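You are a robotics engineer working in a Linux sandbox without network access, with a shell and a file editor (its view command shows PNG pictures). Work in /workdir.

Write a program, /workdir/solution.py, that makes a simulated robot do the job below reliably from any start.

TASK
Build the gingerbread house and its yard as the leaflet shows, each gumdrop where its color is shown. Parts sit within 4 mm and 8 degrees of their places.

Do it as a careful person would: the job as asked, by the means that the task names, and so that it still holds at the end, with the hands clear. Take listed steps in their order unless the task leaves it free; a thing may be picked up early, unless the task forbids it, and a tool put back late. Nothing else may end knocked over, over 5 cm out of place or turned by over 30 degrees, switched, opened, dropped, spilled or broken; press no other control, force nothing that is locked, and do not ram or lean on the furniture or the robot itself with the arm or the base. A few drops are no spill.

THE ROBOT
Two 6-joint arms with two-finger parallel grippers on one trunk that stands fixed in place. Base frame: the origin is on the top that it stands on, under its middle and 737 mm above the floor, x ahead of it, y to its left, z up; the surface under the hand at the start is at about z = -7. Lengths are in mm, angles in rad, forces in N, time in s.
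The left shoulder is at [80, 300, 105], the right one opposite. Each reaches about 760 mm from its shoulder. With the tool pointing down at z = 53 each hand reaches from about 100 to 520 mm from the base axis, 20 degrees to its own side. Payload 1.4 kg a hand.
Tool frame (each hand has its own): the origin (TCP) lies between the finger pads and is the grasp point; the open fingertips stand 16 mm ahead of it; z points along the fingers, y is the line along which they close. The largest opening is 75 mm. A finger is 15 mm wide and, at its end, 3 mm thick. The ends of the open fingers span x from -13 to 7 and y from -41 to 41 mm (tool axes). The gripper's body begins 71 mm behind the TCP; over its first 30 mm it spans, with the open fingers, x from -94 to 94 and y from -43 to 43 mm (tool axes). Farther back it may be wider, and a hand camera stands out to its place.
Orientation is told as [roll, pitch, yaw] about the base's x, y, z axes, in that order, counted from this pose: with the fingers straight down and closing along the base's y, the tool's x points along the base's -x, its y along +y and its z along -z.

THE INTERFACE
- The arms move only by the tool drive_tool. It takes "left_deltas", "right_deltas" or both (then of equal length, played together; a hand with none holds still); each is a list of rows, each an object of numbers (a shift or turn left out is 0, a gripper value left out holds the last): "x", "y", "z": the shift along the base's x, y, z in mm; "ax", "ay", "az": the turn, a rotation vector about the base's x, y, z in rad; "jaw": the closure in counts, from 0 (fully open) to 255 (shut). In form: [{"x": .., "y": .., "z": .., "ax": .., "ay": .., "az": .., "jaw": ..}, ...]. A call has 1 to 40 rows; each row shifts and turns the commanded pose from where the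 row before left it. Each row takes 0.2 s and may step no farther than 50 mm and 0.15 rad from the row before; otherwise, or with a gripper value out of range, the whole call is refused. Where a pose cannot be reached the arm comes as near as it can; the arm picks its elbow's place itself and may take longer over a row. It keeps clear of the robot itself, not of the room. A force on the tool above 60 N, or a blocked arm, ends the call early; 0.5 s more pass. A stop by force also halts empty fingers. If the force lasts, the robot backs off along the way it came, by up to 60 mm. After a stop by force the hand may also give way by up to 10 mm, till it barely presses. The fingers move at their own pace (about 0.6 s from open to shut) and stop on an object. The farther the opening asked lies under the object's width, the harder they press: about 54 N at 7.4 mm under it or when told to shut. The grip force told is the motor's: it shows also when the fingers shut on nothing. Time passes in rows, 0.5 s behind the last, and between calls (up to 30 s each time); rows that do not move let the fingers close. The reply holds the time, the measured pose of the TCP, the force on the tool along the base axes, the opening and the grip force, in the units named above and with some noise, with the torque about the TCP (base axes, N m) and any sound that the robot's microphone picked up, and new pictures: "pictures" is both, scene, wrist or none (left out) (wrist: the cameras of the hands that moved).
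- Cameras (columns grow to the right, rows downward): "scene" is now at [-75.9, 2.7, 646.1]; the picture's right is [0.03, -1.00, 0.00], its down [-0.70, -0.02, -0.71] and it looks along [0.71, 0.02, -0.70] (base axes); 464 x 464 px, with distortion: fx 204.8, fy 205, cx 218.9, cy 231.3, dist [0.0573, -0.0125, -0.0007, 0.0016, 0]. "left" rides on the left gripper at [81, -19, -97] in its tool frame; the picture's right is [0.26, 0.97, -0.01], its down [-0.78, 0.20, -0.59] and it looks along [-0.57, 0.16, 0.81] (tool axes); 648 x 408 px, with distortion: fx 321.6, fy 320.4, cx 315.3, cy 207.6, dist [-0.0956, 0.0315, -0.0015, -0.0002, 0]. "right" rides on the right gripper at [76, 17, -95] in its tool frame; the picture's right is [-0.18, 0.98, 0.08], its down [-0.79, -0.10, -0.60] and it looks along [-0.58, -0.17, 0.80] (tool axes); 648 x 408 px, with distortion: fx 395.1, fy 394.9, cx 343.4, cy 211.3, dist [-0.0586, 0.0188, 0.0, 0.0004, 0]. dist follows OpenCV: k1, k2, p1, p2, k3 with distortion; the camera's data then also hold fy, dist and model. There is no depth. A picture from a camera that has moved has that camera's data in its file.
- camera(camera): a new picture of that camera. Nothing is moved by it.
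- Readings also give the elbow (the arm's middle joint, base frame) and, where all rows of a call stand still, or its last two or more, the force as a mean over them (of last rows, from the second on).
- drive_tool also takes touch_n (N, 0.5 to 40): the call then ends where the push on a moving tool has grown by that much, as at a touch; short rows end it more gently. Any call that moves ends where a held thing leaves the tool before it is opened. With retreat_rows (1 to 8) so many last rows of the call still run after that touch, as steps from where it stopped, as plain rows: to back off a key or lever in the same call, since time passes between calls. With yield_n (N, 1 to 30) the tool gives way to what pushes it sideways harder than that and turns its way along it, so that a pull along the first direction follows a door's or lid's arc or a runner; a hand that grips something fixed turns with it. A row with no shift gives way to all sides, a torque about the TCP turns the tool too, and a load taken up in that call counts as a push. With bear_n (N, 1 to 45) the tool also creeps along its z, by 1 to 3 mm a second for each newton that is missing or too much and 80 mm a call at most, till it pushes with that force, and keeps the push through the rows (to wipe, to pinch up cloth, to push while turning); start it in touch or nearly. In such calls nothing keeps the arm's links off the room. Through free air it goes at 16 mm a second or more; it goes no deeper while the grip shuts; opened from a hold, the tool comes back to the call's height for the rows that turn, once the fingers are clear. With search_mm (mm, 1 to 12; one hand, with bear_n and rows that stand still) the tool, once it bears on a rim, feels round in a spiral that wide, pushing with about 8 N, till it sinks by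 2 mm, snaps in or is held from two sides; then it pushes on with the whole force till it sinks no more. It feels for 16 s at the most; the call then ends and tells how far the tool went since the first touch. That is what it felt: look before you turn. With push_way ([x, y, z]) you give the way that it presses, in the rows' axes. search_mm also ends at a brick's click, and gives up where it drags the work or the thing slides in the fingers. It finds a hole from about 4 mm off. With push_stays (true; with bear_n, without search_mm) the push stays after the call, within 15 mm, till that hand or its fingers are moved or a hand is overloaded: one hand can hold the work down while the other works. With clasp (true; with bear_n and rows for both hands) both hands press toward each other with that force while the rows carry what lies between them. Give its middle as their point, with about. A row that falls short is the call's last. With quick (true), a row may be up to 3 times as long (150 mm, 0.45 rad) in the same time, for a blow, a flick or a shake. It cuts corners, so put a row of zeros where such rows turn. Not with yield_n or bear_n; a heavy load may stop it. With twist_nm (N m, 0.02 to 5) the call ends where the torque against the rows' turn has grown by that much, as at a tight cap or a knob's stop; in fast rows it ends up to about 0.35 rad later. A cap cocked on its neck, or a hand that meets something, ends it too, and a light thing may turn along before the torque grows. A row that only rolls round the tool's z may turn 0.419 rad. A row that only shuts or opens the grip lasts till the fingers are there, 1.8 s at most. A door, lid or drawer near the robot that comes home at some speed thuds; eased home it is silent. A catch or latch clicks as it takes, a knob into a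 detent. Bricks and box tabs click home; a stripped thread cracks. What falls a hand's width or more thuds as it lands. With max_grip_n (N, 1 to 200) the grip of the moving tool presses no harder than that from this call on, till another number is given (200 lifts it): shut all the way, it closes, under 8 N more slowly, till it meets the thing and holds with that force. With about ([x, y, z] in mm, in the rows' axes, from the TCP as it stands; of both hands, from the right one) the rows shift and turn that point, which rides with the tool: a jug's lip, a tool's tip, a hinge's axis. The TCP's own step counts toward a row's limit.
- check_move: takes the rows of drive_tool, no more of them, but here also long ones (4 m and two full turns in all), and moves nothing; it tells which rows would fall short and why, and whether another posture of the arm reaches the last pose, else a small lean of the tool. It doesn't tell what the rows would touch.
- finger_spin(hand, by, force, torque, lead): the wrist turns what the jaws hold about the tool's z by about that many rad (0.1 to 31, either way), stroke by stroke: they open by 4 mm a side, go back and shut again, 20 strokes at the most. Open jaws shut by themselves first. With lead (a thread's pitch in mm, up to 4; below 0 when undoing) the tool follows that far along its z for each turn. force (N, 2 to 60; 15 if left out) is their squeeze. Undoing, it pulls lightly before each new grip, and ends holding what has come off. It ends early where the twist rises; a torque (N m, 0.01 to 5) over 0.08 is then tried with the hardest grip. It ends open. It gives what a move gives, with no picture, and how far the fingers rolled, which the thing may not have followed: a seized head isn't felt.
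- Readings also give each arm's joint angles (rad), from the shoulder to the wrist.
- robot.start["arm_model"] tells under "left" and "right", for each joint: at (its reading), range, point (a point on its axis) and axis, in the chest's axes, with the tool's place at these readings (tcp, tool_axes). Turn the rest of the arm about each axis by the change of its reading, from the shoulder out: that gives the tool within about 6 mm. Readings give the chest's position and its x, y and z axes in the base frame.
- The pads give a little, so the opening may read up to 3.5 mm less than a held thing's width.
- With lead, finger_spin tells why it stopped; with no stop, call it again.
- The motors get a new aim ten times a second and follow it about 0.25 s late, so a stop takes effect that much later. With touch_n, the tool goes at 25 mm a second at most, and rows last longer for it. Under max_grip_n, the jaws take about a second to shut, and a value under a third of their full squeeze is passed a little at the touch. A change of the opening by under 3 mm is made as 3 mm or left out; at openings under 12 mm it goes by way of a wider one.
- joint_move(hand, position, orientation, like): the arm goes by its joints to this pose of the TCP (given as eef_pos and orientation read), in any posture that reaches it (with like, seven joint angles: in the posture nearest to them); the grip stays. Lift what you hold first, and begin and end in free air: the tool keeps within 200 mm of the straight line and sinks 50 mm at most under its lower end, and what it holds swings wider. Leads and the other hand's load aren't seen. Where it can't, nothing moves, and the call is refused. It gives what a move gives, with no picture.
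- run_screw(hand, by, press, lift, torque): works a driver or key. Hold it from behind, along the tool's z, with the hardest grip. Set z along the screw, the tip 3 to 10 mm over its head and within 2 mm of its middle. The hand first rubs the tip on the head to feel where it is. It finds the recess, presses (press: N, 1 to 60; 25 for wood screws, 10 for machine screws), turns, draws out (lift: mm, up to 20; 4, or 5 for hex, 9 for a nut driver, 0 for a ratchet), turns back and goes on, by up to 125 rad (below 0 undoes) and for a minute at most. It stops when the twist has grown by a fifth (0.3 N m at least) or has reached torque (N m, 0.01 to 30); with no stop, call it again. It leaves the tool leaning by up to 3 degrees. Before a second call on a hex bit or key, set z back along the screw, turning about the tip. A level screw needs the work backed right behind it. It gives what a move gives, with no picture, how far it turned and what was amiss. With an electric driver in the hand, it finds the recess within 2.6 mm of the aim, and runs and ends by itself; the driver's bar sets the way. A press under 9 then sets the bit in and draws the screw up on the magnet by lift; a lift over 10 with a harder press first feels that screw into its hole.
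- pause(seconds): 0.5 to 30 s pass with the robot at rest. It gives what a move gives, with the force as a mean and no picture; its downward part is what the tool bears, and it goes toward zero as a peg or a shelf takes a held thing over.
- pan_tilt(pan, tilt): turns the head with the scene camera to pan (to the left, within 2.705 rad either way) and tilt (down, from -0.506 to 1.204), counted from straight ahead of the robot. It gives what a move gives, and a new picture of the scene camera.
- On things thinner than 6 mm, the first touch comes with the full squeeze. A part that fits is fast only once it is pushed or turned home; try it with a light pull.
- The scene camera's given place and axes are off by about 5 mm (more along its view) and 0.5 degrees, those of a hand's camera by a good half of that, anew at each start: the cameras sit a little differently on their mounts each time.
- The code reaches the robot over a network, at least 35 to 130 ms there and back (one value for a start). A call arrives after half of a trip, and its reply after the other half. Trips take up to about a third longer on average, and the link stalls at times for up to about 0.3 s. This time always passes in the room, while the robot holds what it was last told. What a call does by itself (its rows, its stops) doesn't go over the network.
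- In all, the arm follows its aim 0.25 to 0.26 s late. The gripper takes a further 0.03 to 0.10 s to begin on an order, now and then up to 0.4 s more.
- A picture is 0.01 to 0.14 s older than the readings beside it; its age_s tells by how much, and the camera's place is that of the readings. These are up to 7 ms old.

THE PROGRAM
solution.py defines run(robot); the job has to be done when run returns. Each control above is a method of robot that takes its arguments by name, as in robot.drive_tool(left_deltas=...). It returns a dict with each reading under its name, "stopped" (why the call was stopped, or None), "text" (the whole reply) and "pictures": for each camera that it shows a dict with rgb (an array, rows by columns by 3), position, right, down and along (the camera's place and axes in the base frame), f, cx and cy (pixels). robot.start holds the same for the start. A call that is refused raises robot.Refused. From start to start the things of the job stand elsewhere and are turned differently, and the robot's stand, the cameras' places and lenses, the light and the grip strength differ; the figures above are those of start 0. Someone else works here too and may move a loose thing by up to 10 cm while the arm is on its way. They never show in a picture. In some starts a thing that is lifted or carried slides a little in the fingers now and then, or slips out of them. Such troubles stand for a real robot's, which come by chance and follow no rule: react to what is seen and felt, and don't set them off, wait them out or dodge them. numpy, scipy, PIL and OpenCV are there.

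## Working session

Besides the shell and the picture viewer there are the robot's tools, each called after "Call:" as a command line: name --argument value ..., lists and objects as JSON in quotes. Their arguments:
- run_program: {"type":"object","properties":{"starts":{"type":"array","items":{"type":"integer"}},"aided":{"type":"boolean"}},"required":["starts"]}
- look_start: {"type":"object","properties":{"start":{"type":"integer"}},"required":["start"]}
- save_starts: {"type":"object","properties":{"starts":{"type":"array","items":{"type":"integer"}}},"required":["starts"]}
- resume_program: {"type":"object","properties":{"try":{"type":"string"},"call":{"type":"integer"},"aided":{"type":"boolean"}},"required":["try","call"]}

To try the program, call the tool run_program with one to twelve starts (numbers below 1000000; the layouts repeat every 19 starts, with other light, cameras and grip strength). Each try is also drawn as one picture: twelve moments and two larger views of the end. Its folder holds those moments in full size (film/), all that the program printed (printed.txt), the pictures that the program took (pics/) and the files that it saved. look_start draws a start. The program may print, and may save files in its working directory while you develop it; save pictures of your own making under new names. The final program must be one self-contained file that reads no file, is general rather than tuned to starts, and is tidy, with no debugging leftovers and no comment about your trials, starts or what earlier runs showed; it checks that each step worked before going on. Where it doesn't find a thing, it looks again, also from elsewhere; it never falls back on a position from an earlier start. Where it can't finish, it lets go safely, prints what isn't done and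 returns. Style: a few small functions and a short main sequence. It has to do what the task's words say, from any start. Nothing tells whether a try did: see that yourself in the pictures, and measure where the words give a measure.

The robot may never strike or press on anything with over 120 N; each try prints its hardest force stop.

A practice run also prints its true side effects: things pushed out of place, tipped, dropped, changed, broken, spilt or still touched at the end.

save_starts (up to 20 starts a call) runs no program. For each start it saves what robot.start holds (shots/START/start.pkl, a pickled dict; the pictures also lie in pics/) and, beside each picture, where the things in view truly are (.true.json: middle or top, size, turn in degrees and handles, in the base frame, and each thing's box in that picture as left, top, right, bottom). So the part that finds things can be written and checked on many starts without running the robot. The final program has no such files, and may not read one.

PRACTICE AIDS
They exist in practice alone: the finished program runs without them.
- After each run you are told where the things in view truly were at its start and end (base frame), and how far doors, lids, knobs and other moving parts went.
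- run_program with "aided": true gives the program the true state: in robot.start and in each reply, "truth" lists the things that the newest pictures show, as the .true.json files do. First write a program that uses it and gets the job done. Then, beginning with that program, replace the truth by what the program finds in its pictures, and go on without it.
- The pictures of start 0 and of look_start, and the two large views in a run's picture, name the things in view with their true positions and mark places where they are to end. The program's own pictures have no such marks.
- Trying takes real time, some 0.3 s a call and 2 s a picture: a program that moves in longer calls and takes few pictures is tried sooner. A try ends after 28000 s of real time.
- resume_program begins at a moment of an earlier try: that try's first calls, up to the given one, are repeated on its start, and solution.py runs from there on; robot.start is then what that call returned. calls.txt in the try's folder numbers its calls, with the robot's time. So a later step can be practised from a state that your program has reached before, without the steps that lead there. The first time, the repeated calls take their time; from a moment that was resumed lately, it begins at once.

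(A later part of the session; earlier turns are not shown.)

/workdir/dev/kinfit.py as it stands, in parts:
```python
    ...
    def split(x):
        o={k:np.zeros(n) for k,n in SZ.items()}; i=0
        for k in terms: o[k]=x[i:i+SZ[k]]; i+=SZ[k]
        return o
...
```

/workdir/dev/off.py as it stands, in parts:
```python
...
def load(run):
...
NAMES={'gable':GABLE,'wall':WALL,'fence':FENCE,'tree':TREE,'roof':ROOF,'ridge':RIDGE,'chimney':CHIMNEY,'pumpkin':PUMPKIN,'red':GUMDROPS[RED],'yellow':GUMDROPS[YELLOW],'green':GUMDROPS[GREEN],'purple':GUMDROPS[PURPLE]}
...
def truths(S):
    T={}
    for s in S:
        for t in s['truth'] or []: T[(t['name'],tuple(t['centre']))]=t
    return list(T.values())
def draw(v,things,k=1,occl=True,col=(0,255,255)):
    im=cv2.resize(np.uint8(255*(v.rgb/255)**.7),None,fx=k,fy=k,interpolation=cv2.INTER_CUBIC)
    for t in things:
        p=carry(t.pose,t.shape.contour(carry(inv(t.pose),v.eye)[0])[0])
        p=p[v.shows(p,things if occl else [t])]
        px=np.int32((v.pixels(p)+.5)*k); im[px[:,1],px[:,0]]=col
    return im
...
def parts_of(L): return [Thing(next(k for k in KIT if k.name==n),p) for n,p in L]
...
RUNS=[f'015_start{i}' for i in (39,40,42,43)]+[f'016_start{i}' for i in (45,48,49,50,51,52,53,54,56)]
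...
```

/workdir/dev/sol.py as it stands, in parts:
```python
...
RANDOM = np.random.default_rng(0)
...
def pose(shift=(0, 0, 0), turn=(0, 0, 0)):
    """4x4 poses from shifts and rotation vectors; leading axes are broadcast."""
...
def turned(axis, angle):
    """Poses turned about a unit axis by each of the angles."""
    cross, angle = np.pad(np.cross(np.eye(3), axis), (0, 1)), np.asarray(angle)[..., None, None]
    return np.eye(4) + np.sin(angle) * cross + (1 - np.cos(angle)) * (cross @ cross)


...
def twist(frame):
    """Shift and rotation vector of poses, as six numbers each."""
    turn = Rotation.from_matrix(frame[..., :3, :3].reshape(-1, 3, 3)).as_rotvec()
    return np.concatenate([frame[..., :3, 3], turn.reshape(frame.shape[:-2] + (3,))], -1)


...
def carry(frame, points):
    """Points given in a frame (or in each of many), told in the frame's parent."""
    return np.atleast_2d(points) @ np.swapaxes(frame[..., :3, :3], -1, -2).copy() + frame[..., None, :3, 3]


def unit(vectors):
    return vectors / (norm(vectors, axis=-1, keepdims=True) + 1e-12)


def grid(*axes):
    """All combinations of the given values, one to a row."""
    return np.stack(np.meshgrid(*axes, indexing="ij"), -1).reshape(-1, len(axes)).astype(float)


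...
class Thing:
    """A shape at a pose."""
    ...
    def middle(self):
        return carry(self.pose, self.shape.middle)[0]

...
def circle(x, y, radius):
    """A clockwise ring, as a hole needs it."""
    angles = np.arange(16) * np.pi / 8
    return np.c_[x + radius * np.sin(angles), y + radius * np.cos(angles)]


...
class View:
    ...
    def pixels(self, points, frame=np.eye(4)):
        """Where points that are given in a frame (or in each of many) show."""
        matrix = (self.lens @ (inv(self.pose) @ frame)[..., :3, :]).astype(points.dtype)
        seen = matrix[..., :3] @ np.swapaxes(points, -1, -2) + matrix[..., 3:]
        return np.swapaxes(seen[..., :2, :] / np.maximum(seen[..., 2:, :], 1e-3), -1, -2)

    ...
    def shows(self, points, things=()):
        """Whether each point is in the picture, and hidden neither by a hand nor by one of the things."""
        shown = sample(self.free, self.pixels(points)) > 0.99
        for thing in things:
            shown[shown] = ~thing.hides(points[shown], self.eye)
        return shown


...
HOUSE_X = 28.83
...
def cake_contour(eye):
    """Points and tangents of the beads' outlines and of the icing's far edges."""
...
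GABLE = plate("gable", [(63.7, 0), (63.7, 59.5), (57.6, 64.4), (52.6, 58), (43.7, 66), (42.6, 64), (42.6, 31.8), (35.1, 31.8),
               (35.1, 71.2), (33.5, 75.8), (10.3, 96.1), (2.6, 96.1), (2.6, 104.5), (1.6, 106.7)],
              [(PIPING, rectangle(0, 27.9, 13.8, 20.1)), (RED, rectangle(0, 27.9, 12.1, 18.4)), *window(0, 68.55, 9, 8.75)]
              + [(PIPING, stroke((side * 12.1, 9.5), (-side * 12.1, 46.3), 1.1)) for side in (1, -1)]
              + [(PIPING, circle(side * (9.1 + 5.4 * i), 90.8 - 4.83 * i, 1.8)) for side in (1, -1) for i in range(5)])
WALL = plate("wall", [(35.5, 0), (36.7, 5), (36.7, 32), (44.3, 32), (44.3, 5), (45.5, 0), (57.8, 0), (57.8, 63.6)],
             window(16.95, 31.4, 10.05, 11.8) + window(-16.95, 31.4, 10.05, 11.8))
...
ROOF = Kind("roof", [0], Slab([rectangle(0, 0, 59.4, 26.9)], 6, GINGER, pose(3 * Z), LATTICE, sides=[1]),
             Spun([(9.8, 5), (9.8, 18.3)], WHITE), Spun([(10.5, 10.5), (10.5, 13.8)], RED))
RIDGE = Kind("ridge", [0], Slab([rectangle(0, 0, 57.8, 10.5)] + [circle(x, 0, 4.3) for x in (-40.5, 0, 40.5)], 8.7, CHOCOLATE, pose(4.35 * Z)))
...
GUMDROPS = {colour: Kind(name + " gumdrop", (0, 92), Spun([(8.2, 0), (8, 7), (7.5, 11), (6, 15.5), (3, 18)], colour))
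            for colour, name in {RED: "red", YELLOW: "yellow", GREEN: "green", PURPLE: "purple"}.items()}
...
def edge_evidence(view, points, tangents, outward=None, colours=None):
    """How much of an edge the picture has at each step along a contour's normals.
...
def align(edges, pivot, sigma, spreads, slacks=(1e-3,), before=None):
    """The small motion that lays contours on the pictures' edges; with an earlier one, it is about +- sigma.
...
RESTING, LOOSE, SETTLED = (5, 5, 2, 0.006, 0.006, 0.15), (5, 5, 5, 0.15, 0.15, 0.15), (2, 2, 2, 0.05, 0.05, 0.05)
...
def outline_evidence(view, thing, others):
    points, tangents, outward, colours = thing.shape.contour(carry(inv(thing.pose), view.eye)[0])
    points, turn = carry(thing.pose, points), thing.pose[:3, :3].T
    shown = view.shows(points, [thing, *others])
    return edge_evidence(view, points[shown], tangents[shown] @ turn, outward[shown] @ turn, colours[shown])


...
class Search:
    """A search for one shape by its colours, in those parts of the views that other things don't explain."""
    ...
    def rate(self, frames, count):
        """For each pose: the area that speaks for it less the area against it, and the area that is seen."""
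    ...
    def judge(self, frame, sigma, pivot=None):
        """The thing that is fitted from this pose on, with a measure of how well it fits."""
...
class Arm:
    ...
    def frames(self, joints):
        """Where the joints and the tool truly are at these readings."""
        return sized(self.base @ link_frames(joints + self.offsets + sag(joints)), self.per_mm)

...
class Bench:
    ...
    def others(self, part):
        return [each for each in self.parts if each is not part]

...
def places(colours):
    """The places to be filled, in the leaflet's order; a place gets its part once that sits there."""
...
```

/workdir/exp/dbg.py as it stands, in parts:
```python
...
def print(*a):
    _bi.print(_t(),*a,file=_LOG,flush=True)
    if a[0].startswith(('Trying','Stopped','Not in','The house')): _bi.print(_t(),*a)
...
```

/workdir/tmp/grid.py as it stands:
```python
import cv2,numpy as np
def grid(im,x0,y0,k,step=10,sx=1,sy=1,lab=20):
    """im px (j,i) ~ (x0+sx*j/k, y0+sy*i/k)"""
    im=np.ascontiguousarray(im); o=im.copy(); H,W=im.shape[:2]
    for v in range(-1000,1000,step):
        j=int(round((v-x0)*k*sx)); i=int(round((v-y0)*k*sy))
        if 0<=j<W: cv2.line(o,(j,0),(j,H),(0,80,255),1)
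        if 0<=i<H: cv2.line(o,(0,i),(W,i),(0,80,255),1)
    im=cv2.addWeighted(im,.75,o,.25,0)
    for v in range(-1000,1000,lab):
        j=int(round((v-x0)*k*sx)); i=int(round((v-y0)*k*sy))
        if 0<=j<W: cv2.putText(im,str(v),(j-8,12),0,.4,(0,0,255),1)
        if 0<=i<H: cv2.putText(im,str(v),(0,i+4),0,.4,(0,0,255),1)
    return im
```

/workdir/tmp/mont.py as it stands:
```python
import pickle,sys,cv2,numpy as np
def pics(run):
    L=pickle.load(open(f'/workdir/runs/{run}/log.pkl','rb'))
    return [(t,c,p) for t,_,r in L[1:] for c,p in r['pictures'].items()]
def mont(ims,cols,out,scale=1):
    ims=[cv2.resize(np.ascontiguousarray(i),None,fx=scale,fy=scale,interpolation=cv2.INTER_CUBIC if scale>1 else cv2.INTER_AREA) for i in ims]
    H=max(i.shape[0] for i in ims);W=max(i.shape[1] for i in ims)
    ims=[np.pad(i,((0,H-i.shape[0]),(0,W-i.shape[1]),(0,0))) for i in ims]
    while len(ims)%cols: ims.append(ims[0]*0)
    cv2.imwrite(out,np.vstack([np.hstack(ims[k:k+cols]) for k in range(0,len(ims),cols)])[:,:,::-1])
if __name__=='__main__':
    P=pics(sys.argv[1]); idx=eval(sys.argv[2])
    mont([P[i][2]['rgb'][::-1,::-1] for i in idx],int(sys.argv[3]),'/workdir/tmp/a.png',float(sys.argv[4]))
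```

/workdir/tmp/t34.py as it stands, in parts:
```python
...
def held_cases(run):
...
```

View /workdir/tmp/a.png

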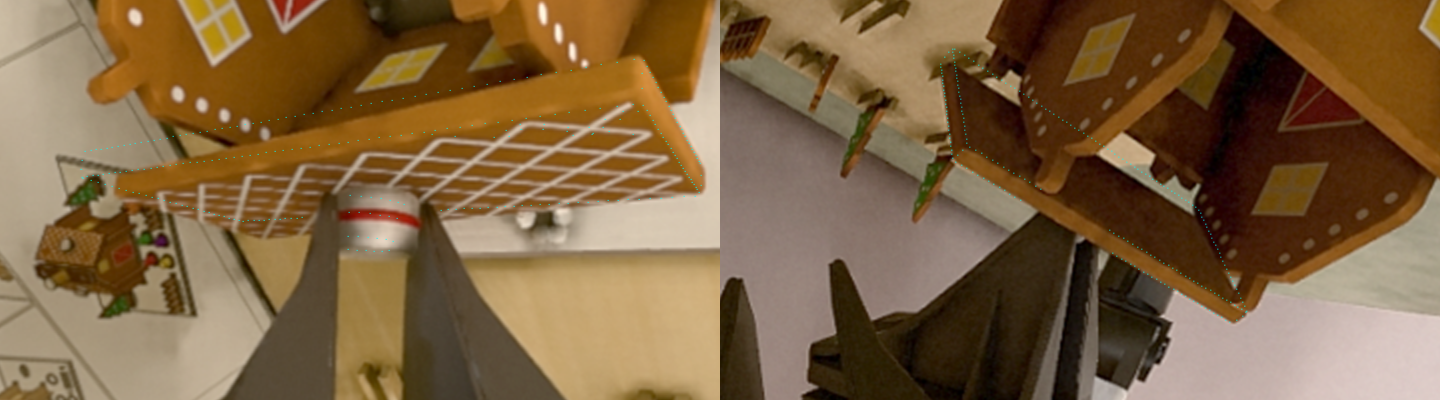

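```bash
cd /workdir && cat > tmp/t35.py <<'E'
import sys; sys.path[:0]=['dev','tmp']
from t34 import *
ims=[]
for B,s,p,tool,vs in held_cases('028_start45'):
    if s['call'] in(308,318):
        se=Search(p.shape,vs,B.others(p)); out=[]; pads=tool@pose(9*Z)
        for k in range(150):
            out.append(se.judge(pads@pose(RANDOM.normal(0,3,3),RANDOM.normal(0,.1,3))@inv(pads)@p.pose,(3,3,3,.1,.1,.1),pads))
        out.sort(key=lambda f:-f.merit)
        for f in out[:5]:
            d=twist(inv(pads)@f.pose@inv(p.pose)@pads); print(s['call'],d[:3],np.degrees(d[3:]),np.degrees(twist(inv(p.pose)@f.pose)[3:]),'%.2f %.2f'%(f.fit.quality,f.match),f.fit.moved[6:])
        print(inv(tool)@p.pose)
        f=out[0]
        ims.append(np.hstack([cv2.getRectSubPix(draw(v,[f]+B.others(p)[:6],2),(720,400),tuple(map(float,2*v.pixels(f.middle[None])[0]))) for v in vs]))
    if s['call']>320: break
cv2.imwrite('tmp/a.png',np.vstack(ims)[...,::-1])
E
OMP_NUM_THREADS=1 python3 tmp/t35.py
```

```text
308 [-1.3  -0.73 -4.96] [ 0.78  1.98 -2.65] [-3.02 -0.22  1.53] 0.46 0.29 [ 0.01 -0.03 -0.45  0.19]
308 [-1.23  0.12 -4.74] [ 0.83  1.77 -2.52] [-2.85 -0.34  1.4 ] 0.47 0.26 [ 0.01 -0.07 -1.03  0.6 ]
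308 [-1.39 -0.11 -4.45] [ 0.91  1.93 -2.66] [-3.07 -0.34  1.46] 0.47 0.26 [ 0.01 -0.05 -0.9   0.94]
308 [-4.96  0.72 -0.71] [-1.58 -1.6  -0.81] [ 1.62 -0.64  1.63] 0.48 0.20 [ 0.02 -0.11 -1.64  1.39]
308 [-2.78 -3.06 -1.61] [2.77 0.98 1.07] [-1.71 -0.32 -2.6 ] 0.42 0.33 [ 0.03 -0.07 -1.6   0.58]
[[-0.54 -0.54 -0.64 10.86]
 [-0.71  0.71  0.    0.  ]
 [ 0.45  0.45 -0.77 23.46]
 [ 0.    0.    0.    1.  ]]
318 [-1.42  3.03 -0.74] [-0.59 -0.44 -4.49] [-1.46 -2.12  3.75] 0.51 0.33 [-0.    0.    0.64 -0.56]
318 [ 0.43 -0.7   0.12] [1.86 1.69 0.08] [-2.13  0.17 -1.32] 0.48 0.32 [ 0.01  0.01 -0.07 -0.96]
318 [-0.42  3.96 -1.77] [-0.11 -0.72 -3.66] [-1.12 -2.19  2.82] 0.49 0.29 [ 0.01  0.    0.1  -0.92]
318 [-3.41  3.68  1.05] [ 2.53  2.4  -0.15] [-3.1   0.18 -1.61] 0.48 0.28 [-0.01  0.01  0.16 -0.34]
318 [-2.97  3.    1.31] [ 1.01  1.4  -3.54] [-3.17 -1.28  1.95] 0.46 0.32 [-0.01  0.    0.43 -0.1 ]
[[-0.51 -0.55 -0.66  9.49]
 [-0.73  0.69 -0.01 -2.46]
 [ 0.46  0.48 -0.75 22.95]
 [ 0.    0.    0.    1.  ]]
```

View /workdir/tmp/a.png

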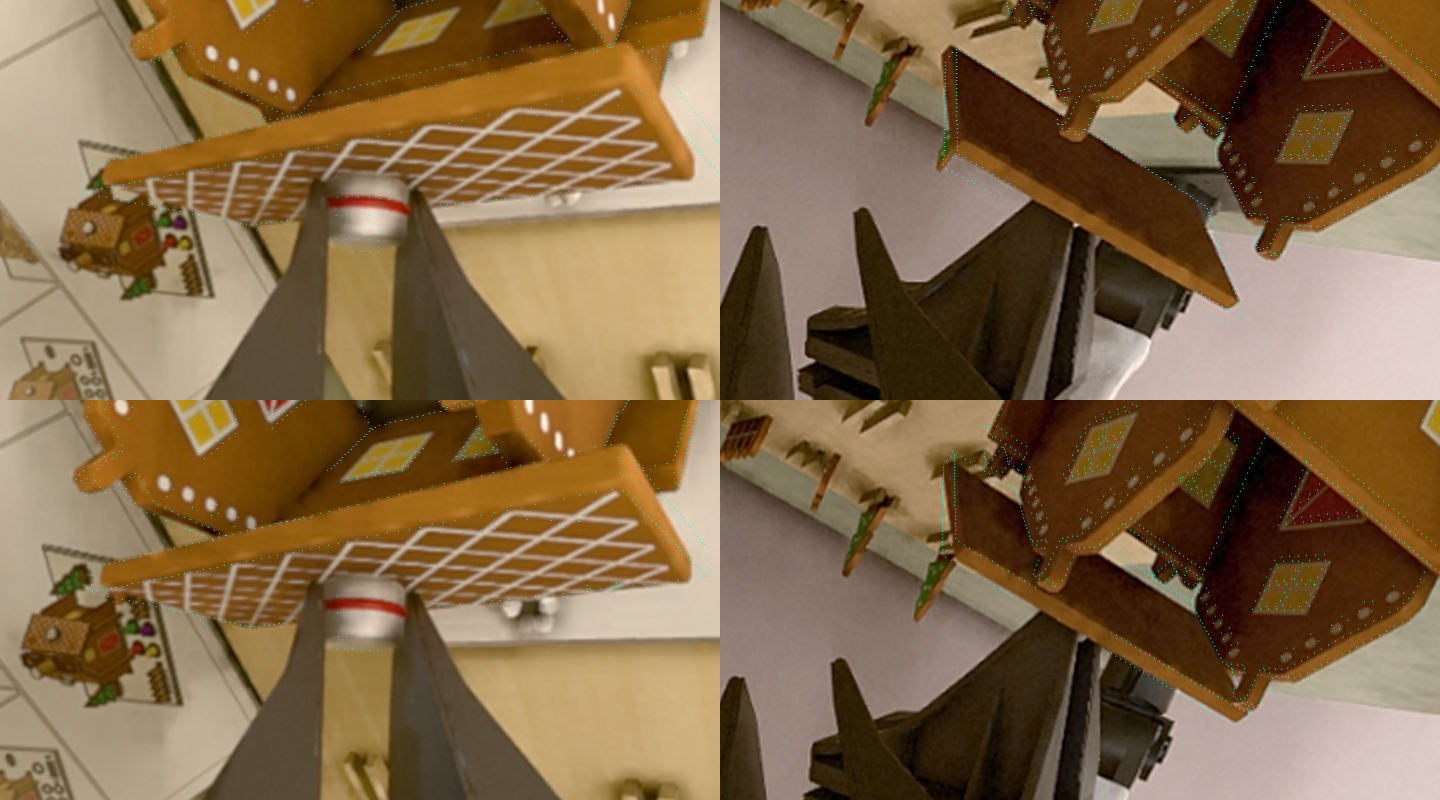

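```bash
cd /workdir && cat > tmp/t35.py <<'E'
import sys; sys.path[:0]=['dev','tmp']
from t34 import *
from scipy.optimize import least_squares
ims=[]
for B,s,p,tool,vs in held_cases('028_start45'):
    if s['call'] in(308,):
        se=Search(p.shape,vs,B.others(p)); out=[]; pads=tool@pose(9*Z)
        for v in vs:
            c=v.pixels(p.middle[None])[0].round(); print(c)
            from grid import grid as G
            ims.append(cv2.getRectSubPix(draw(v,[p],3),(1050,480),tuple(map(float,3*c))))
        break
cv2.imwrite('tmp/a.png',np.vstack(ims)[...,::-1])
E
OMP_NUM_THREADS=1 python3 tmp/t35.py
```

```text
[337. 183.]
[456. 153.]
```

View /workdir/tmp/a.png

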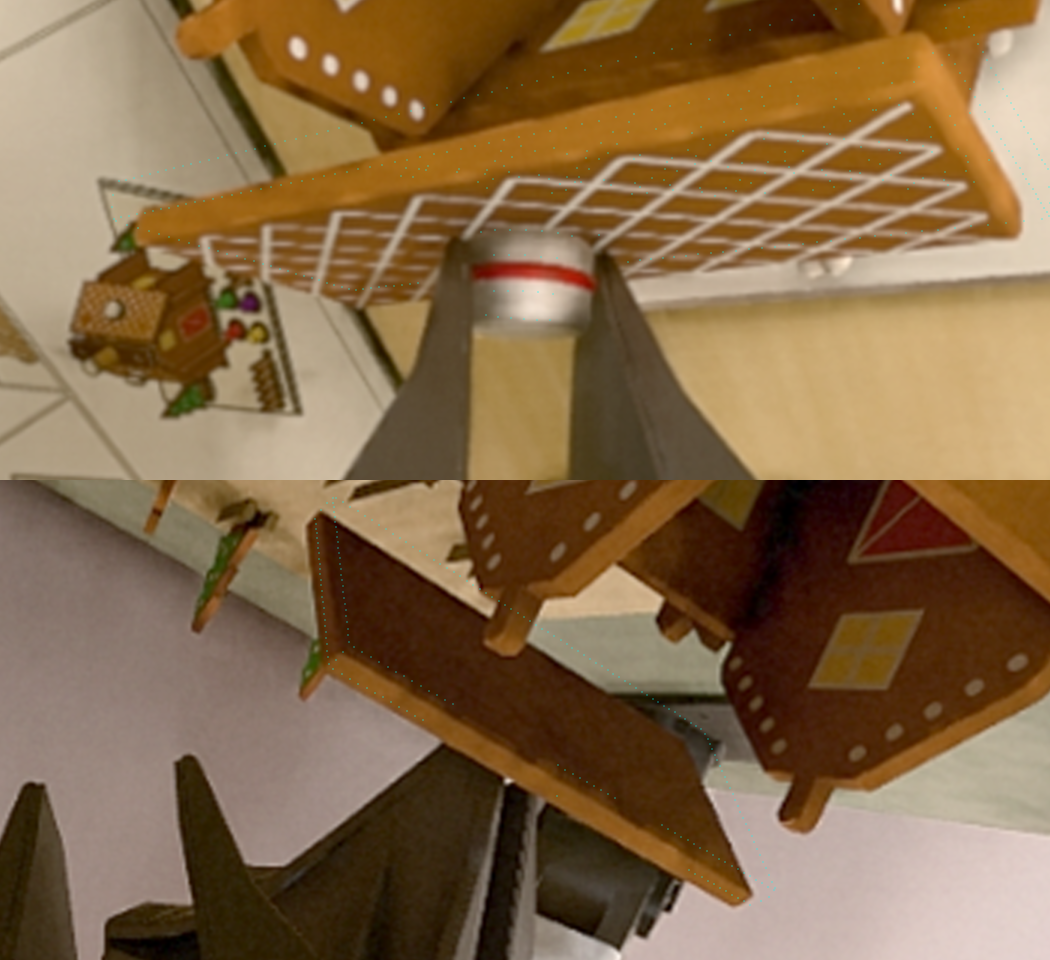

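```bash
cd /workdir && cat > tmp/t35.py <<'E'
import sys; sys.path[:0]=['dev','tmp']
from t34 import *
for B,s,p,tool,vs in held_cases('028_start45'):
    if s['call'] in(308,):
        se=Search(p.shape,vs,B.others(p)); pads=tool@pose(9*Z)
        g=np.arange(-12,12.1,2); F=tool@pose(grid(g,[0],g))@inv(tool)@p.pose
        np.set_printoptions(precision=0)
        print(se.rate(F,600)[0].reshape(13,13))
        out=[se.judge(f,(3,1.5,3,.03,.04,.03),pads) for f in F]
        print(np.array([f.merit*100 for f in out]).reshape(13,13))
        np.set_printoptions(precision=2)
        f=max(out,key=lambda f:f.merit); d=twist(inv(pads)@f.pose@inv(p.pose)@pads); print(d[:3],np.degrees(d[3:]),f.fit.quality,f.match)
        break
E
OMP_NUM_THREADS=1 python3 tmp/t35.py
```

```text
[[-260. -153.  -29.   -7.   56.  148.  177.  107.   64.   91.  181.  245.  212.]
 [-179.  -74.  -22.   60.  149.  215.  189.   87.  219.  266.  347.  255.  129.]
 [ -85.   -9.   95.  180.  217.  254.  131.  254.  382.  423.  324.  203.  119.]
 [   9.  108.  196.  215.  243.  273.  343.  484.  454.  415.  277.  143.   61.]
 [  55.  159.  245.  242.  348.  382.  487.  571.  407.  307.  203.  158.   60.]
 [ 110.  171.  149.  349.  482.  494.  495.  373.  245.  204.  160.   86.   20.]
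 [ 145.  184.  283.  444.  450.  367.  275.  195.  163.  123.   74.   -2.  -21.]
 [ 137.  280.  423.  469.  324.  245.  187.  137.  130.   51.   33.  -35.  -78.]
 [ 328.  413.  430.  298.  230.  149.  114.  158.   83.   31.  -38. -117. -108.]
 [ 395.  337.  314.  215.  192.  198.   88.  122.   60.    7.  -54. -117. -136.]
 [ 307.  324.  273.  205.  199.  126.   82.   65.    2.  -25.  -86. -127. -226.]
 [ 239.  271.  243.  173.  165.   99.   70.   17.  -26.  -97. -142. -151. -266.]
 [ 260.  285.  212.  140.  112.   53.  -11.  -70. -145. -145. -134. -241. -303.]]
[[22. 27. 26. 30. 37. 40. 43. 42. 38. 41. 43. 41. 40.]
 [21. 29. 34. 44. 47. 44. 46. 38. 48. 46. 46. 45. 40.]
 [28. 30. 47. 45. 47. 42. 44. 48. 48. 43. 46. 46. 27.]
 [31. 35. 49. 47. 50. 52. 52. 52. 52. 50. 37. 32. 27.]
 [33. 51. 47. 51. 51. 53. 53. 53. 47. 38. 33. 32. 29.]
 [33. 36. 47. 56. 56. 55. 54. 52. 37. 36. 35. 29. 25.]
 [35. 41. 56. 56. 56. 45. 41. 39. 34. 32. 31. 26. 21.]
 [35. 52. 52. 52. 40. 44. 37. 31. 30. 31. 25. 21. 20.]
 [50. 51. 38. 39. 39. 32. 28. 31. 29. 21. 20. 18. 16.]
 [40. 36. 34. 34. 33. 30. 26. 23. 23. 19. 18. 16. 16.]
 [33. 38. 34. 34. 30. 25. 23. 21. 20. 18. 16. 15. 14.]
 [36. 33. 33. 26. 30. 24. 22. 20. 19. 16. 14. 13. 11.]
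 [34. 30. 29. 30. 23. 20. 21. 18. 14. 12. 13. 11.  9.]]
[-1.29 -0.24 -4.7 ] [ 0.81  1.69 -2.09] 0.4483629244885612 0.2865574232842159
```

```bash
cd /workdir && cat > tmp/t35.py <<'E'
import sys; sys.path[:0]=['dev','tmp']
from t34 import *
for B,s,p,tool,vs in held_cases('028_start45'):
    if s['call'] in(308,):
        pads=tool@pose(9*Z); ims=[]
        for v in vs:
            se=Search(p.shape,[v],B.others(p))
            g=np.arange(-15,15.1,3); F=tool@pose(grid(g,[0],g))@inv(tool)@p.pose
            out=[se.judge(f,(3,1.5,3,.03,.04,.03),pads) for f in F]
            for _ in range(60):
                f=max(out,key=lambda f:f.merit); out.append(se.judge(pads@pose(RANDOM.normal(0,2,3),RANDOM.normal(0,.03,3))@inv(pads)@f.pose,(3,3,3,.1,.1,.1),pads))
            f=max(out,key=lambda f:f.merit); d=twist(inv(pads)@f.pose@inv(p.pose)@pads); print(d[:3],np.degrees(d[3:]),f.fit.quality,f.match,f.middle,p.middle,-tool[2,:3])
            im=cv2.resize(v.rgb,None,fx=3,fy=3,interpolation=cv2.INTER_CUBIC)
            for q in v.pixels(outline_evidence(v,f,[])[1]): cv2.circle(im,tuple(np.int32(q*3+1.5)),1,(0,255,255),-1)
            ims.append(cv2.getRectSubPix(im,(1050,420),tuple(map(float,3*v.pixels(p.middle[None])[0]+(50,0)))))
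        break
cv2.imwrite('tmp/a.png',np.vstack(ims)[...,::-1])
E
OMP_NUM_THREADS=1 python3 tmp/t35.py
```

```text
[-6.99  2.41  4.8 ] [ 0.79 -0.43 -0.37] 0.5750539242379578 0.38636632556229367 [ 33.53  44.8  101.92] [ 29.17  38.56 106.43] [0.11 0.47 0.88]
[-5.91  7.3  -3.98] [-1.54 -1.08  0.1 ] 0.7336724071907992 0.26844792191938716 [ 25.32  48.21 107.  ] [ 29.17  38.56 106.43] [0.11 0.47 0.88]
```

View /workdir/tmp/a.png

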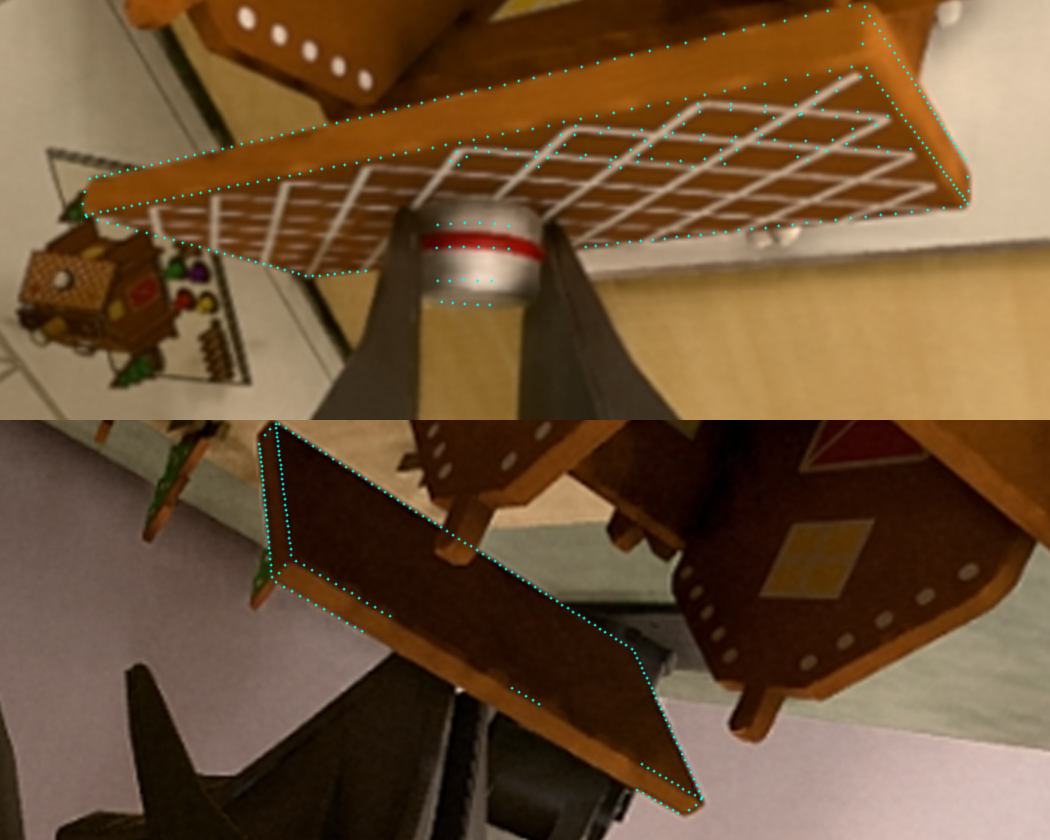

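```bash
cd /workdir && cat > tmp/t36.py <<'E'
import sys; sys.path[:0]=['dev','tmp']
from off import *
print('model',{n:np.sort(k.high-k.low)[::-1][:2] for n,k in NAMES.items() if n in('gable','wall','roof','ridge','fence','tree')})
for run in ['028_start45','028_start39','028_start48','028_start50','022_start8','022_start56']+RUNS[1:4]+RUNS[6:]:
    D=pickle.load(open(f'runs/{run}/shots.pkl','rb')); k=1+D[2][0][0][6]
    T={}
    for t in truths(D[0]):
        if t['tilt']==0: T.setdefault(t['name'].split()[-1] if 'cake' not in t['name'] else 'cake',set()).add(tuple(map(int,sorted(t['size'])[::-1][:2])))
    print(run,'%.3f'%k,*[f'{n}{T.get(n)}' for n in('cake','gable','wall','roof','ridge','fence','tree')])
E
OMP_NUM_THREADS=1 python3 tmp/t36.py
```

```text
model {'gable': array([127.4, 106.7]), 'wall': array([115.6,  63.6]), 'fence': array([63.6, 30.8]), 'tree': array([69. , 42.4]), 'roof': array([118.8,  53.8]), 'ridge': array([115.6,  21. ])}
028_start45 1.018 cake{(264, 225)} gable{(129, 109)} wall{(117, 65)} roof{(121, 55)} ridge{(117, 22)} fence{(65, 31)} tree{(70, 43)}
028_start39 1.034 cake{(269, 229)} gable{(131, 111)} wall{(119, 66)} roof{(123, 56)} ridge{(119, 22)} fence{(66, 32)} tree{(72, 44)}
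028_start48 1.025 cake{(266, 227)} gable{(130, 109)} wall{(118, 65)} roof{(122, 55)} ridge{(118, 22)} fence{(65, 32)} tree{(71, 43)}
028_start50 0.990 cake{(257, 219)} gable{(126, 106)} wall{(114, 63)} roof{(118, 53)} ridge{(114, 21)} fence{(63, 30)} tree{(69, 42)}
022_start8 1.010 cake{(263, 224)} gable{(128, 108)} wall{(117, 64)} roof{(121, 54)} ridge{(117, 21)} fence{(64, 31)} tree{(70, 43)}
022_start56 0.994 cake{(258, 220)} gable{(126, 106)} wall{(115, 63)} roof{(119, 54)} ridge{(115, 21)} fence{(63, 31)} tree{(69, 42)}
015_start40 1.027 cake{(267, 227)} gable{(131, 110)} wall{(119, 65)} roof{(123, 55)} ridge{(119, 22)} fence{(65, 32)} tree{(71, 44)}
015_start42 0.974 cakeNone gable{(123, 104)} wall{(112, 62)} roof{(116, 52)} ridge{(112, 21)} fence{(62, 30)} tree{(67, 41)}
015_start43 0.973 cake{(252, 215)} gable{(123, 104)} wall{(112, 62)} roof{(116, 52)} ridge{(112, 21)} fence{(62, 30)} tree{(67, 41)}
016_start49 0.991 cake{(258, 220)} gable{(126, 106)} wall{(115, 63)} roof{(118, 54)} ridge{(115, 21)} fence{(63, 31)} tree{(69, 42)}
016_start50 0.992 cake{(257, 219)} gable{(126, 106)} wall{(114, 63)} roof{(118, 53)} ridge{(114, 21)} fence{(63, 30)} tree{(69, 42)}
016_start51 0.975 cake{(252, 215)} gable{(123, 104)} wall{(112, 62)} roof{(116, 52)} ridge{(112, 21)} fence{(62, 30)} tree{(67, 41)}
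016_start52 1.009 cake{(261, 222)} gable{(128, 107)} wall{(116, 64)} roof{(120, 54)} ridge{(116, 21)} fence{(64, 31)} tree{(70, 43)}
016_start53 1.008 cake{(261, 223)} gable{(128, 107)} wall{(116, 64)} roof{(120, 54)} ridge{(116, 21)} fence{(64, 31)} tree{(70, 43)}
016_start54 1.008 cake{(261, 222)} gable{(128, 107)} wall{(116, 64)} roof{(120, 54)} ridge{(116, 21)} fence{(64, 31)} tree{(70, 43)}
016_start56 0.993 cake{(258, 220)} gable{(126, 106)} wall{(115, 63)} roof{(119, 54)} ridge{(115, 21)} fence{(63, 31)} tree{(69, 42)}
```

```bash
cd /workdir && cat > tmp/t35.py <<'E'
import sys; sys.path[:0]=['dev','tmp']
from t34 import *
def dots(v,T,k):
    im=cv2.resize(np.uint8(255*(v.rgb/255)**.7),None,fx=k,fy=k,interpolation=cv2.INTER_CUBIC)
    for f in T:
        for q in v.pixels(outline_evidence(v,f,[t for t in T if t is not f])[1]): cv2.circle(im,tuple(np.int32(q*k+k/2)),1,(0,255,255) if f is T[0] else (0,255,0),-1)
    return im
ims=[]
for B,s,p,tool,vs in held_cases('028_start45'):
    if s['call'] in(308,372):
        print({k:v for k,v in s['picture'].items() if k!='rgb'})
        f=Thing(ROOF,pose(np.array((30.4,42.4,107.4) if s['call']==308 else (27.6,39.3,109.3))-p.middle)@p.pose)
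        ims.append(np.hstack([cv2.getRectSubPix(dots(v,[f]+[x for x in B.parts if x.shape in (GABLE,WALL)],2),(760,480),tuple(map(float,2*v.pixels(p.middle[None])[0]+(30,-60)))) for v in vs]))
        if s['call']==372: break
cv2.imwrite('tmp/a.png',np.vstack(ims)[...,::-1])
print([a.own for a in B.arms])
E
OMP_NUM_THREADS=1 python3 tmp/t35.py
```

```text
{'position': array([276. , -77.3, 230.9]), 'right': array([-0.8 ,  0.38, -0.46]), 'down': array([0.06, 0.81, 0.58]), 'along': array([ 0.6 ,  0.44, -0.67]), 'f': 336.8, 'cx': 315.6, 'cy': 207.4, 'fy': 337.1, 'dist': array([-0.09,  0.03,  0.  , -0.  ,  0.  ]), 'model': 'radial', 'age_s': 0.048}
{'position': array([312.8, -56.3, 263.3]), 'right': array([-0.93,  0.26, -0.24]), 'down': array([0.18, 0.93, 0.32]), 'along': array([ 0.31,  0.25, -0.92]), 'f': 336.8, 'cx': 315.6, 'cy': 207.4, 'fy': 337.1, 'dist': array([-0.09,  0.03,  0.  , -0.  ,  0.  ]), 'model': 'radial', 'age_s': 0.038}
[array([ 5.18,  0.42, -2.39,  0.  , -0.  ,  0.  , -4.08, -1.05, -1.78,  0.  ,  0.  ,  0.01,  0.01,  0.  , -0.  , -0.  , -0.02, -0.07]), array([-5.29, -1.11,  2.4 , -0.  ,  0.  , -0.  ,  0.39, -0.84, -2.94, -0.  ,  0.  ,  0.  , -0.  , -0.  ,  0.  , -0.05,  0.01, -0.04])]
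```

View /workdir/tmp/a.png

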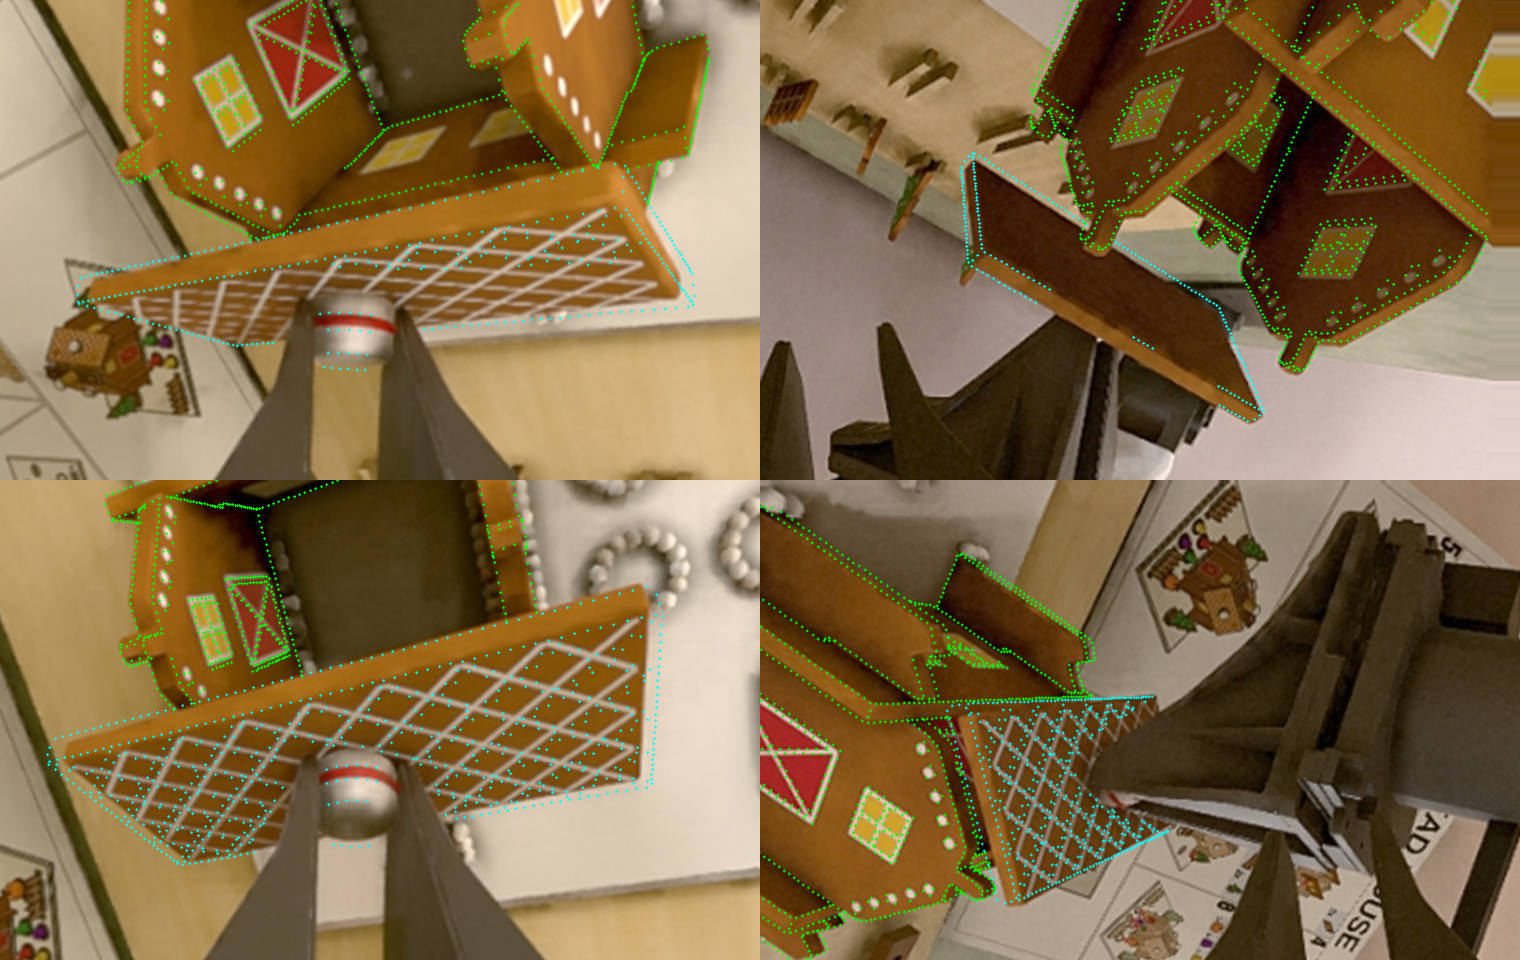

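```bash
cd /workdir && cat >> dev/off.py <<'E'
def trueframe(S):
    """base -> kit frame, from the true places of the placed gables"""
    G=[[t for t in s['truth'] if 'gable' in t['name']] for s in S if s['truth'] and s['tag'].split()[-1] in('roof','ridge','chimney','fence','tree')]
    c=np.mean([np.mean([t['centre'] for t in g],0) for g in G if len(g)==2],0)
    cake=[t for s in S for t in s['truth'] or [] if 'cake' in t['name']][0]
    W=np.mean([np.diff(sorted([t['centre'] for t in g]),axis=0)[0] for g in G if len(g)==2],0)
    yaw=(np.radians((cake['yaw']+45)%90-45)+np.arctan2(W[1],W[0]))/2; k=sum(sorted(cake['size'])[1:])/(259.9+221.3)
    return lambda p:carry(turned(Z,-yaw),(np.array(p)-c)/k)[0]+(HOUSE_X,0,53.35)
E
cat > tmp/t37.py <<'E'
import sys; sys.path[:0]=['dev','tmp']
from off import *
np.set_printoptions(precision=0)
for run in sys.argv[1:]:
    S=pickle.load(open(f'runs/{run}/shots.pkl','rb'))[0]; W=trueframe(S); out=[]; prev=''
    for s in S:
        if s['tag'].startswith('put') and prev.startswith('take') and 'found' in s:
            f=parts_of([s['found']])[0]; T=[W(t['centre']) for t in s['truth'] if f.shape.name in t['name']]
            if T:
                t=min(T,key=lambda t:norm(t-f.middle)); p=min([p for p in parts_of(s['parts']) if p.shape is f.shape],key=lambda p:norm(p.middle-t))
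                out.append(f"{f.shape.name[:4]} {s['side'][0]} {(p.middle-t).round().astype(int)}>{(f.middle-t).round().astype(int)}".replace('[ ','[').replace('  ',' '))
        prev=s['tag']
    print(run,'; '.join(out))
E
python3 tmp/t37.py 028_start{45,39,48,50} 022_start{45,8,56,39}
```

```text
028_start45 gabl l [-1 -1 -1]>[1 0 0]; gabl l [1 0 -2]>[1 -1 -1]; wall r [2 -1 -2]>[0 -1 0]; wall l [0 -2 0]>[0 0 1]; roof l [-2 -4 -1]>[-1 -4 1]; roof l [0 -2 0]>[1 1 -6]; roof r [1 1 -1]>[2 0 -1]; ridg r [0 -1 -3]>[0 -1 0]; chim r [0 -1 -1]>[0 0 0]; fenc l [-1 -2 -1]>[0 -3 1]; fenc l [2 -1 0]>[1 -2 1]; tree l [-1 -1 -2]>[-1 0 0]; tree r [0 -1 2]>[0 -1 1]; pump r [1 -1 0]>[1 -1 0]; red r [0 -1 1]>[0 -1 0]
028_start39 gabl l [-1 -1 -2]>[1 0 -1]; gabl l [-1 1 0]>[0 1 0]; wall l [0 0 -2]>[0 0 1]; wall l [-1 0 6]>[0 0 2]; roof l [0 0 1]>[1 1 -2]; roof r [-1 0 0]>[0 1 0]; ridg r [1 1 0]>[-1 1 1]; chim r [1 2 -2]>[0 0 1]; fenc l [-1 -1 -2]>[-1 -1 0]; fenc l [-1 -1 -2]>[-1 0 1]; tree l [-1 -1 0]>[0 -1 1]; tree l [-1 0 -2]>[0 -2 -2]; tree r [-1 1 4]>[0 1 0]; pump r [1 -1 -1]>[0 -1 0]; red r [1 -1 -1]>[0 -1 -1]; gree r [1 0 0]>[-1 1 0]; yell r [2 1 -1]>[1 1 1]; purp r [1 0 1]>[0 1 1]
028_start48 gabl l [-1 2 -2]>[-1 0 1]; gabl l [-1 0 -2]>[0 -1 0]; wall l [-1 0 -1]>[0 1 1]; wall l [-2 0 -3]>[-1 1 1]; roof l [1 -1 1]>[1 1 -1]; roof r [0 1 0]>[1 0 -2]; ridg r [-2 1 -2]>[-1 0 0]; chim r [0 -1 -2]>[0 -1 1]; fenc l [-1 -2 -4]>[-2 -2 0]; fenc l [1 0 -4]>[1 1 0]; tree l [-1 0 -1]>[-1 0 1]; tree l [-1 -1 -3]>[-1 -1 0]; tree r [0 0 1]>[1 0 2]; pump r [-1 1 2]>[-1 -1 1]; red r [0 -1 0]>[28 -1 13]
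028_start50 gabl l [-1 1 -2]>[0 -1 0]; gabl l [0 1 -2]>[0 0 0]; wall l [-1 0 -3]>[0 0 0]; wall l [-1 0 -1]>[0 0 1]; roof l [0 0 -1]>[0 0 -1]; roof r [-1 1 0]>[-1 2 0]; ridg r [0 0 -1]>[-1 0 1]; chim r [-1 0 -1]>[-1 0 0]; fenc l [-1 0 -1]>[0 1 1]; fenc l [0 2 -2]>[-2 1 0]; tree l [0 2 0]>[0 1 0]; tree l [-1 1 0]>[-1 1 1]
022_start45 gabl l [0 -1 -3]>[2 0 -1]; gabl l [1 0 -3]>[2 0 -1]; wall r [1 -1 -2]>[0 0 0]; wall l [0 -1 -1]>[1 0 1]; roof l [1 -1 -2]>[1 0 -2]; roof r [2 0 -1]>[2 0 0]; ridg r [2 -2 0]>[1 -1 0]; chim r [0 -2 -2]>[0 -1 1]; fenc l [0 -2 -1]>[0 -2 1]; fenc l [2 -2 1]>[1 -3 1]; tree l [-1 0 -1]>[0 0 1]; tree r [1 0 -1]>[1 0 0]; pump r [2 -2 0]>[1 -1 0]
022_start8 gabl l [0 -1 0]>[0 0 1]; gabl l [1 0 0]>[1 0 0]; wall l [0 0 -2]>[0 0 1]; wall l [0 0 -2]>[0 0 1]; roof l [1 0 -2]>[0 0 0]; roof l [0 0 0]>[0 -1 -1]; roof r [1 1 0]>[1 0 -1]; ridg r [1 -1 0]>[0 0 1]; chim r [0 0 0]>[0 0 2]; fenc l [0 -1 0]>[-1 -1 1]; fenc l [1 -2 0]>[0 0 2]; tree l [0 0 0]>[0 0 1]; tree r [-1 1 -2]>[0 -1 1]; pump r [-2 1 2]>[-1 0 0]; red r [1 -1 -1]>[-2 1 3]
022_start56 gabl l [-1 1 0]>[0 0 0]; gabl l [1 1 -1]>[1 0 0]; wall r [-1 0 -2]>[1 0 0]; wall r [0 1 -4]>[0 0 0]; wall r [1 1 -3]>[1 0 1]; wall l [-1 0 -1]>[0 1 1]; roof r [1 1 0]>[1 -1 0]; roof r [0 2 -1]>[0 2 -8]; ridg r [0 1 0]>[1 1 -1]; chim r [1 0 0]>[1 0 0]; fenc l [-1 0 0]>[-2 -1 1]; fenc l [2 1 -1]>[2 1 -1]; tree l [-1 1 -2]>[-1 0 1]; tree r [1 2 1]>[1 0 1]; pump r [0 0 0]>[0 -1 1]
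022_start39 gabl l [0 0 1]>[1 1 0]; gabl l [0 1 2]>[0 1 1]; wall l [-1 0 -3]>[1 0 0]; wall l [-1 0 2]>[0 0 1]; roof l [0 0 -1]>[1 0 -2]; roof r [1 0 0]>[1 0 0]; ridg r [0 0 -2]>[-1 0 1]; chim r [1 0 -3]>[1 1 1]; fenc l [0 -2 -2]>[-1 0 1]; fenc l [1 -1 1]>[-1 0 2]; tree l [0 0 0]>[0 0 1]; tree l [-1 0 -2]>[0 0 1]; tree l [0 -1 -3]>[0 -2 -2]; tree r [0 1 -3]>[0 0 0]; pump r [0 -1 0]>[0 0 0]; red r [0 0 -1]>[1 0 1]
```

```bash
cd /workdir && cat > tmp/t38.py <<'E'
import sys; sys.path[:0]=['dev','tmp']
from t34 import *
np.set_printoptions(precision=1)
for run in sys.argv[1:]:
  W=None
  for B,s,p,tool,vs in held_cases(run):
    W=W or trueframe(B.D[0])
    if p.shape is ROOF:
        v=vs[0]; H=[Thing(x.kind,x.goal) for x in places(GUMDROPS)[:4]]; f=Thing(ROOF,s['found'][1]); p0=v.arm.frames(v.joints)[6]@v.arm.mount
        O=[f]+[x for x in B.others(p) if x.shape is ROOF]
        for sp in ((3,2),(2,1.4),(1,.8)):
            pts,tg=cake_contour(v.eye); sh=v.shows(pts,H+O)
            E=[outline_evidence(v,h,[x for x in H if x is not h]+O) for h in H]+[edge_evidence(v,pts[sh],tg[sh])]
            fit=align(E,v.pose,[8]*3+[.03]*3,sp,[1e-3]*5); v.pose=inv(fit.motion)@v.pose
        v.slack=.01; way=unit(f.middle-v.eye); se=Search(ROOF,[v],H)
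        g=max((se.judge(pose(d*way+RANDOM.normal(0,1,3))@f.pose,LOOSE) for d in np.arange(-4,10,.7)),key=lambda x:x.merit)
        t=min([W(t['centre']) for t in s['truth'] if 'roof' in t['name']],key=lambda t:norm(t-f.middle))
        print(run,s['call'],s['side'][0],'cam',v.eye-p0[:3,3],'along %.1f q%.2f'%((v.eye-p0[:3,3])@way,fit.quality),'roof-truth',g.middle-t,'along %.1f q%.2f'%((g.middle-t)@way,g.fit.quality),'open',s['opening'])
    if p.shape is RIDGE: break
E
export OMP_NUM_THREADS=1; python3 tmp/t38.py 028_start45 028_start39 > tmp/o1 & python3 tmp/t38.py 022_start56 022_start45 > tmp/o2; wait; cat tmp/o1 tmp/o2
```

```text
028_start45 308 l cam [0.7 0.3 0.2] along 0.4 q0.56 roof-truth [ 2.6  3.1 -6.2] along 7.2 q0.58 open 17.4
028_start45 314 l cam [ 0.2 -0.3  0.1] along -0.1 q0.51 roof-truth [ 0.2 -2.7  3.1] along -3.2 q0.45 open 17.4
028_start45 318 l cam [ 0.3 -0.2  0.1] along 0.0 q0.52 roof-truth [ 5.9  2.  -4.5] along 7.3 q0.43 open 17.4
028_start45 372 l cam [-1.   1.1  1. ] along -1.0 q0.54 roof-truth [ 0.5  1.3 -6. ] along 6.0 q0.63 open 17.6
028_start45 376 l cam [-0.7  1.2  0.9] along -0.8 q0.54 roof-truth [ 1.4  1.5 -5.9] along 6.3 q0.63 open 17.4
028_start45 412 r cam [-1.7  0.1 -0.6] along -0.4 q0.63 roof-truth [ 1.9  1.4 -3.4] along 4.1 q0.68 open 17.6
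028_start45 419 r cam [-1.  -0.2 -0.1] along -0.5 q0.60 roof-truth [ 1.4  1.2 -2.5] along 3.1 q0.68 open 17.6
028_start39 296 l cam [ 0.9 -0.4  0.2] along 0.2 q0.70 roof-truth [ 1.9  0.7 -3.3] along 3.8 q0.70 open 18.0
028_start39 301 l cam [ 0.4 -0.2  0.4] along -0.2 q0.68 roof-truth [ 1.7  0.1 -2.8] along 3.3 q0.70 open 18.0
028_start39 337 r cam [-1.7 -2.1  0.1] along -1.9 q0.48 roof-truth [-1.   1.6  0.2] along 1.6 q0.68 open 18.0
028_start39 341 r cam [-1.2 -1.3  0. ] along -1.2 q0.50 roof-truth [-0.8  2.7 -0.6] along 2.9 q0.68 open 18.0
022_start56 386 r cam [-0.4  1.5  1.9] along -1.1 q0.54 roof-truth [ 5.   2.2 -2.7] along 5.9 q0.52 open 16.8
022_start56 390 r cam [-0.1  1.1  1.3] along -0.5 q0.55 roof-truth [ 5.1  2.5 -3.1] along 6.3 q0.50 open 16.8
022_start56 397 r cam [0.2 1.3 1.5] along -0.5 q0.54 roof-truth [-2.2 -1.8  0.9] along -2.6 q0.45 open 16.8
022_start56 401 r cam [0.2 1.5 1.4] along -0.4 q0.54 roof-truth [ 4.8  1.9 -3.3] along 6.0 q0.53 open 16.8
022_start56 435 r cam [-0.5 -1.3  0.3] along -0.4 q0.47 roof-truth [-0.   1.1 -7.8] along 7.8 q0.56 open 17.1
022_start56 439 r cam [-0.4 -0.9  0.2] along -0.3 q0.47 roof-truth [-0.   1.2 -7.4] along 7.4 q0.57 open 17.1
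022_start56 443 r cam [-0.6 -1.1  0.5] along -0.6 q0.47 roof-truth [-0.3  1.3 -7.3] along 7.4 q0.57 open 17.1
022_start45 286 l cam [-0.3  0.4  0.8] along -0.6 q0.52 roof-truth [ 2.9  3.2 -5.4] along 6.8 q0.55 open 17.4
022_start45 290 l cam [0.2 0.2 0.5] along -0.1 q0.51 roof-truth [ 6.2  2.8 -6.1] along 9.0 q0.54 open 17.4
022_start45 321 r cam [-1.9  0.9 -0.2] along -0.5 q0.63 roof-truth [ 2.1  2.2 -3.6] along 4.7 q0.65 open 17.4
022_start45 324 r cam [-1.   0.2  0.1] along -0.5 q0.59 roof-truth [ 1.9  2.  -3.4] along 4.3 q0.66 open 17.4
```

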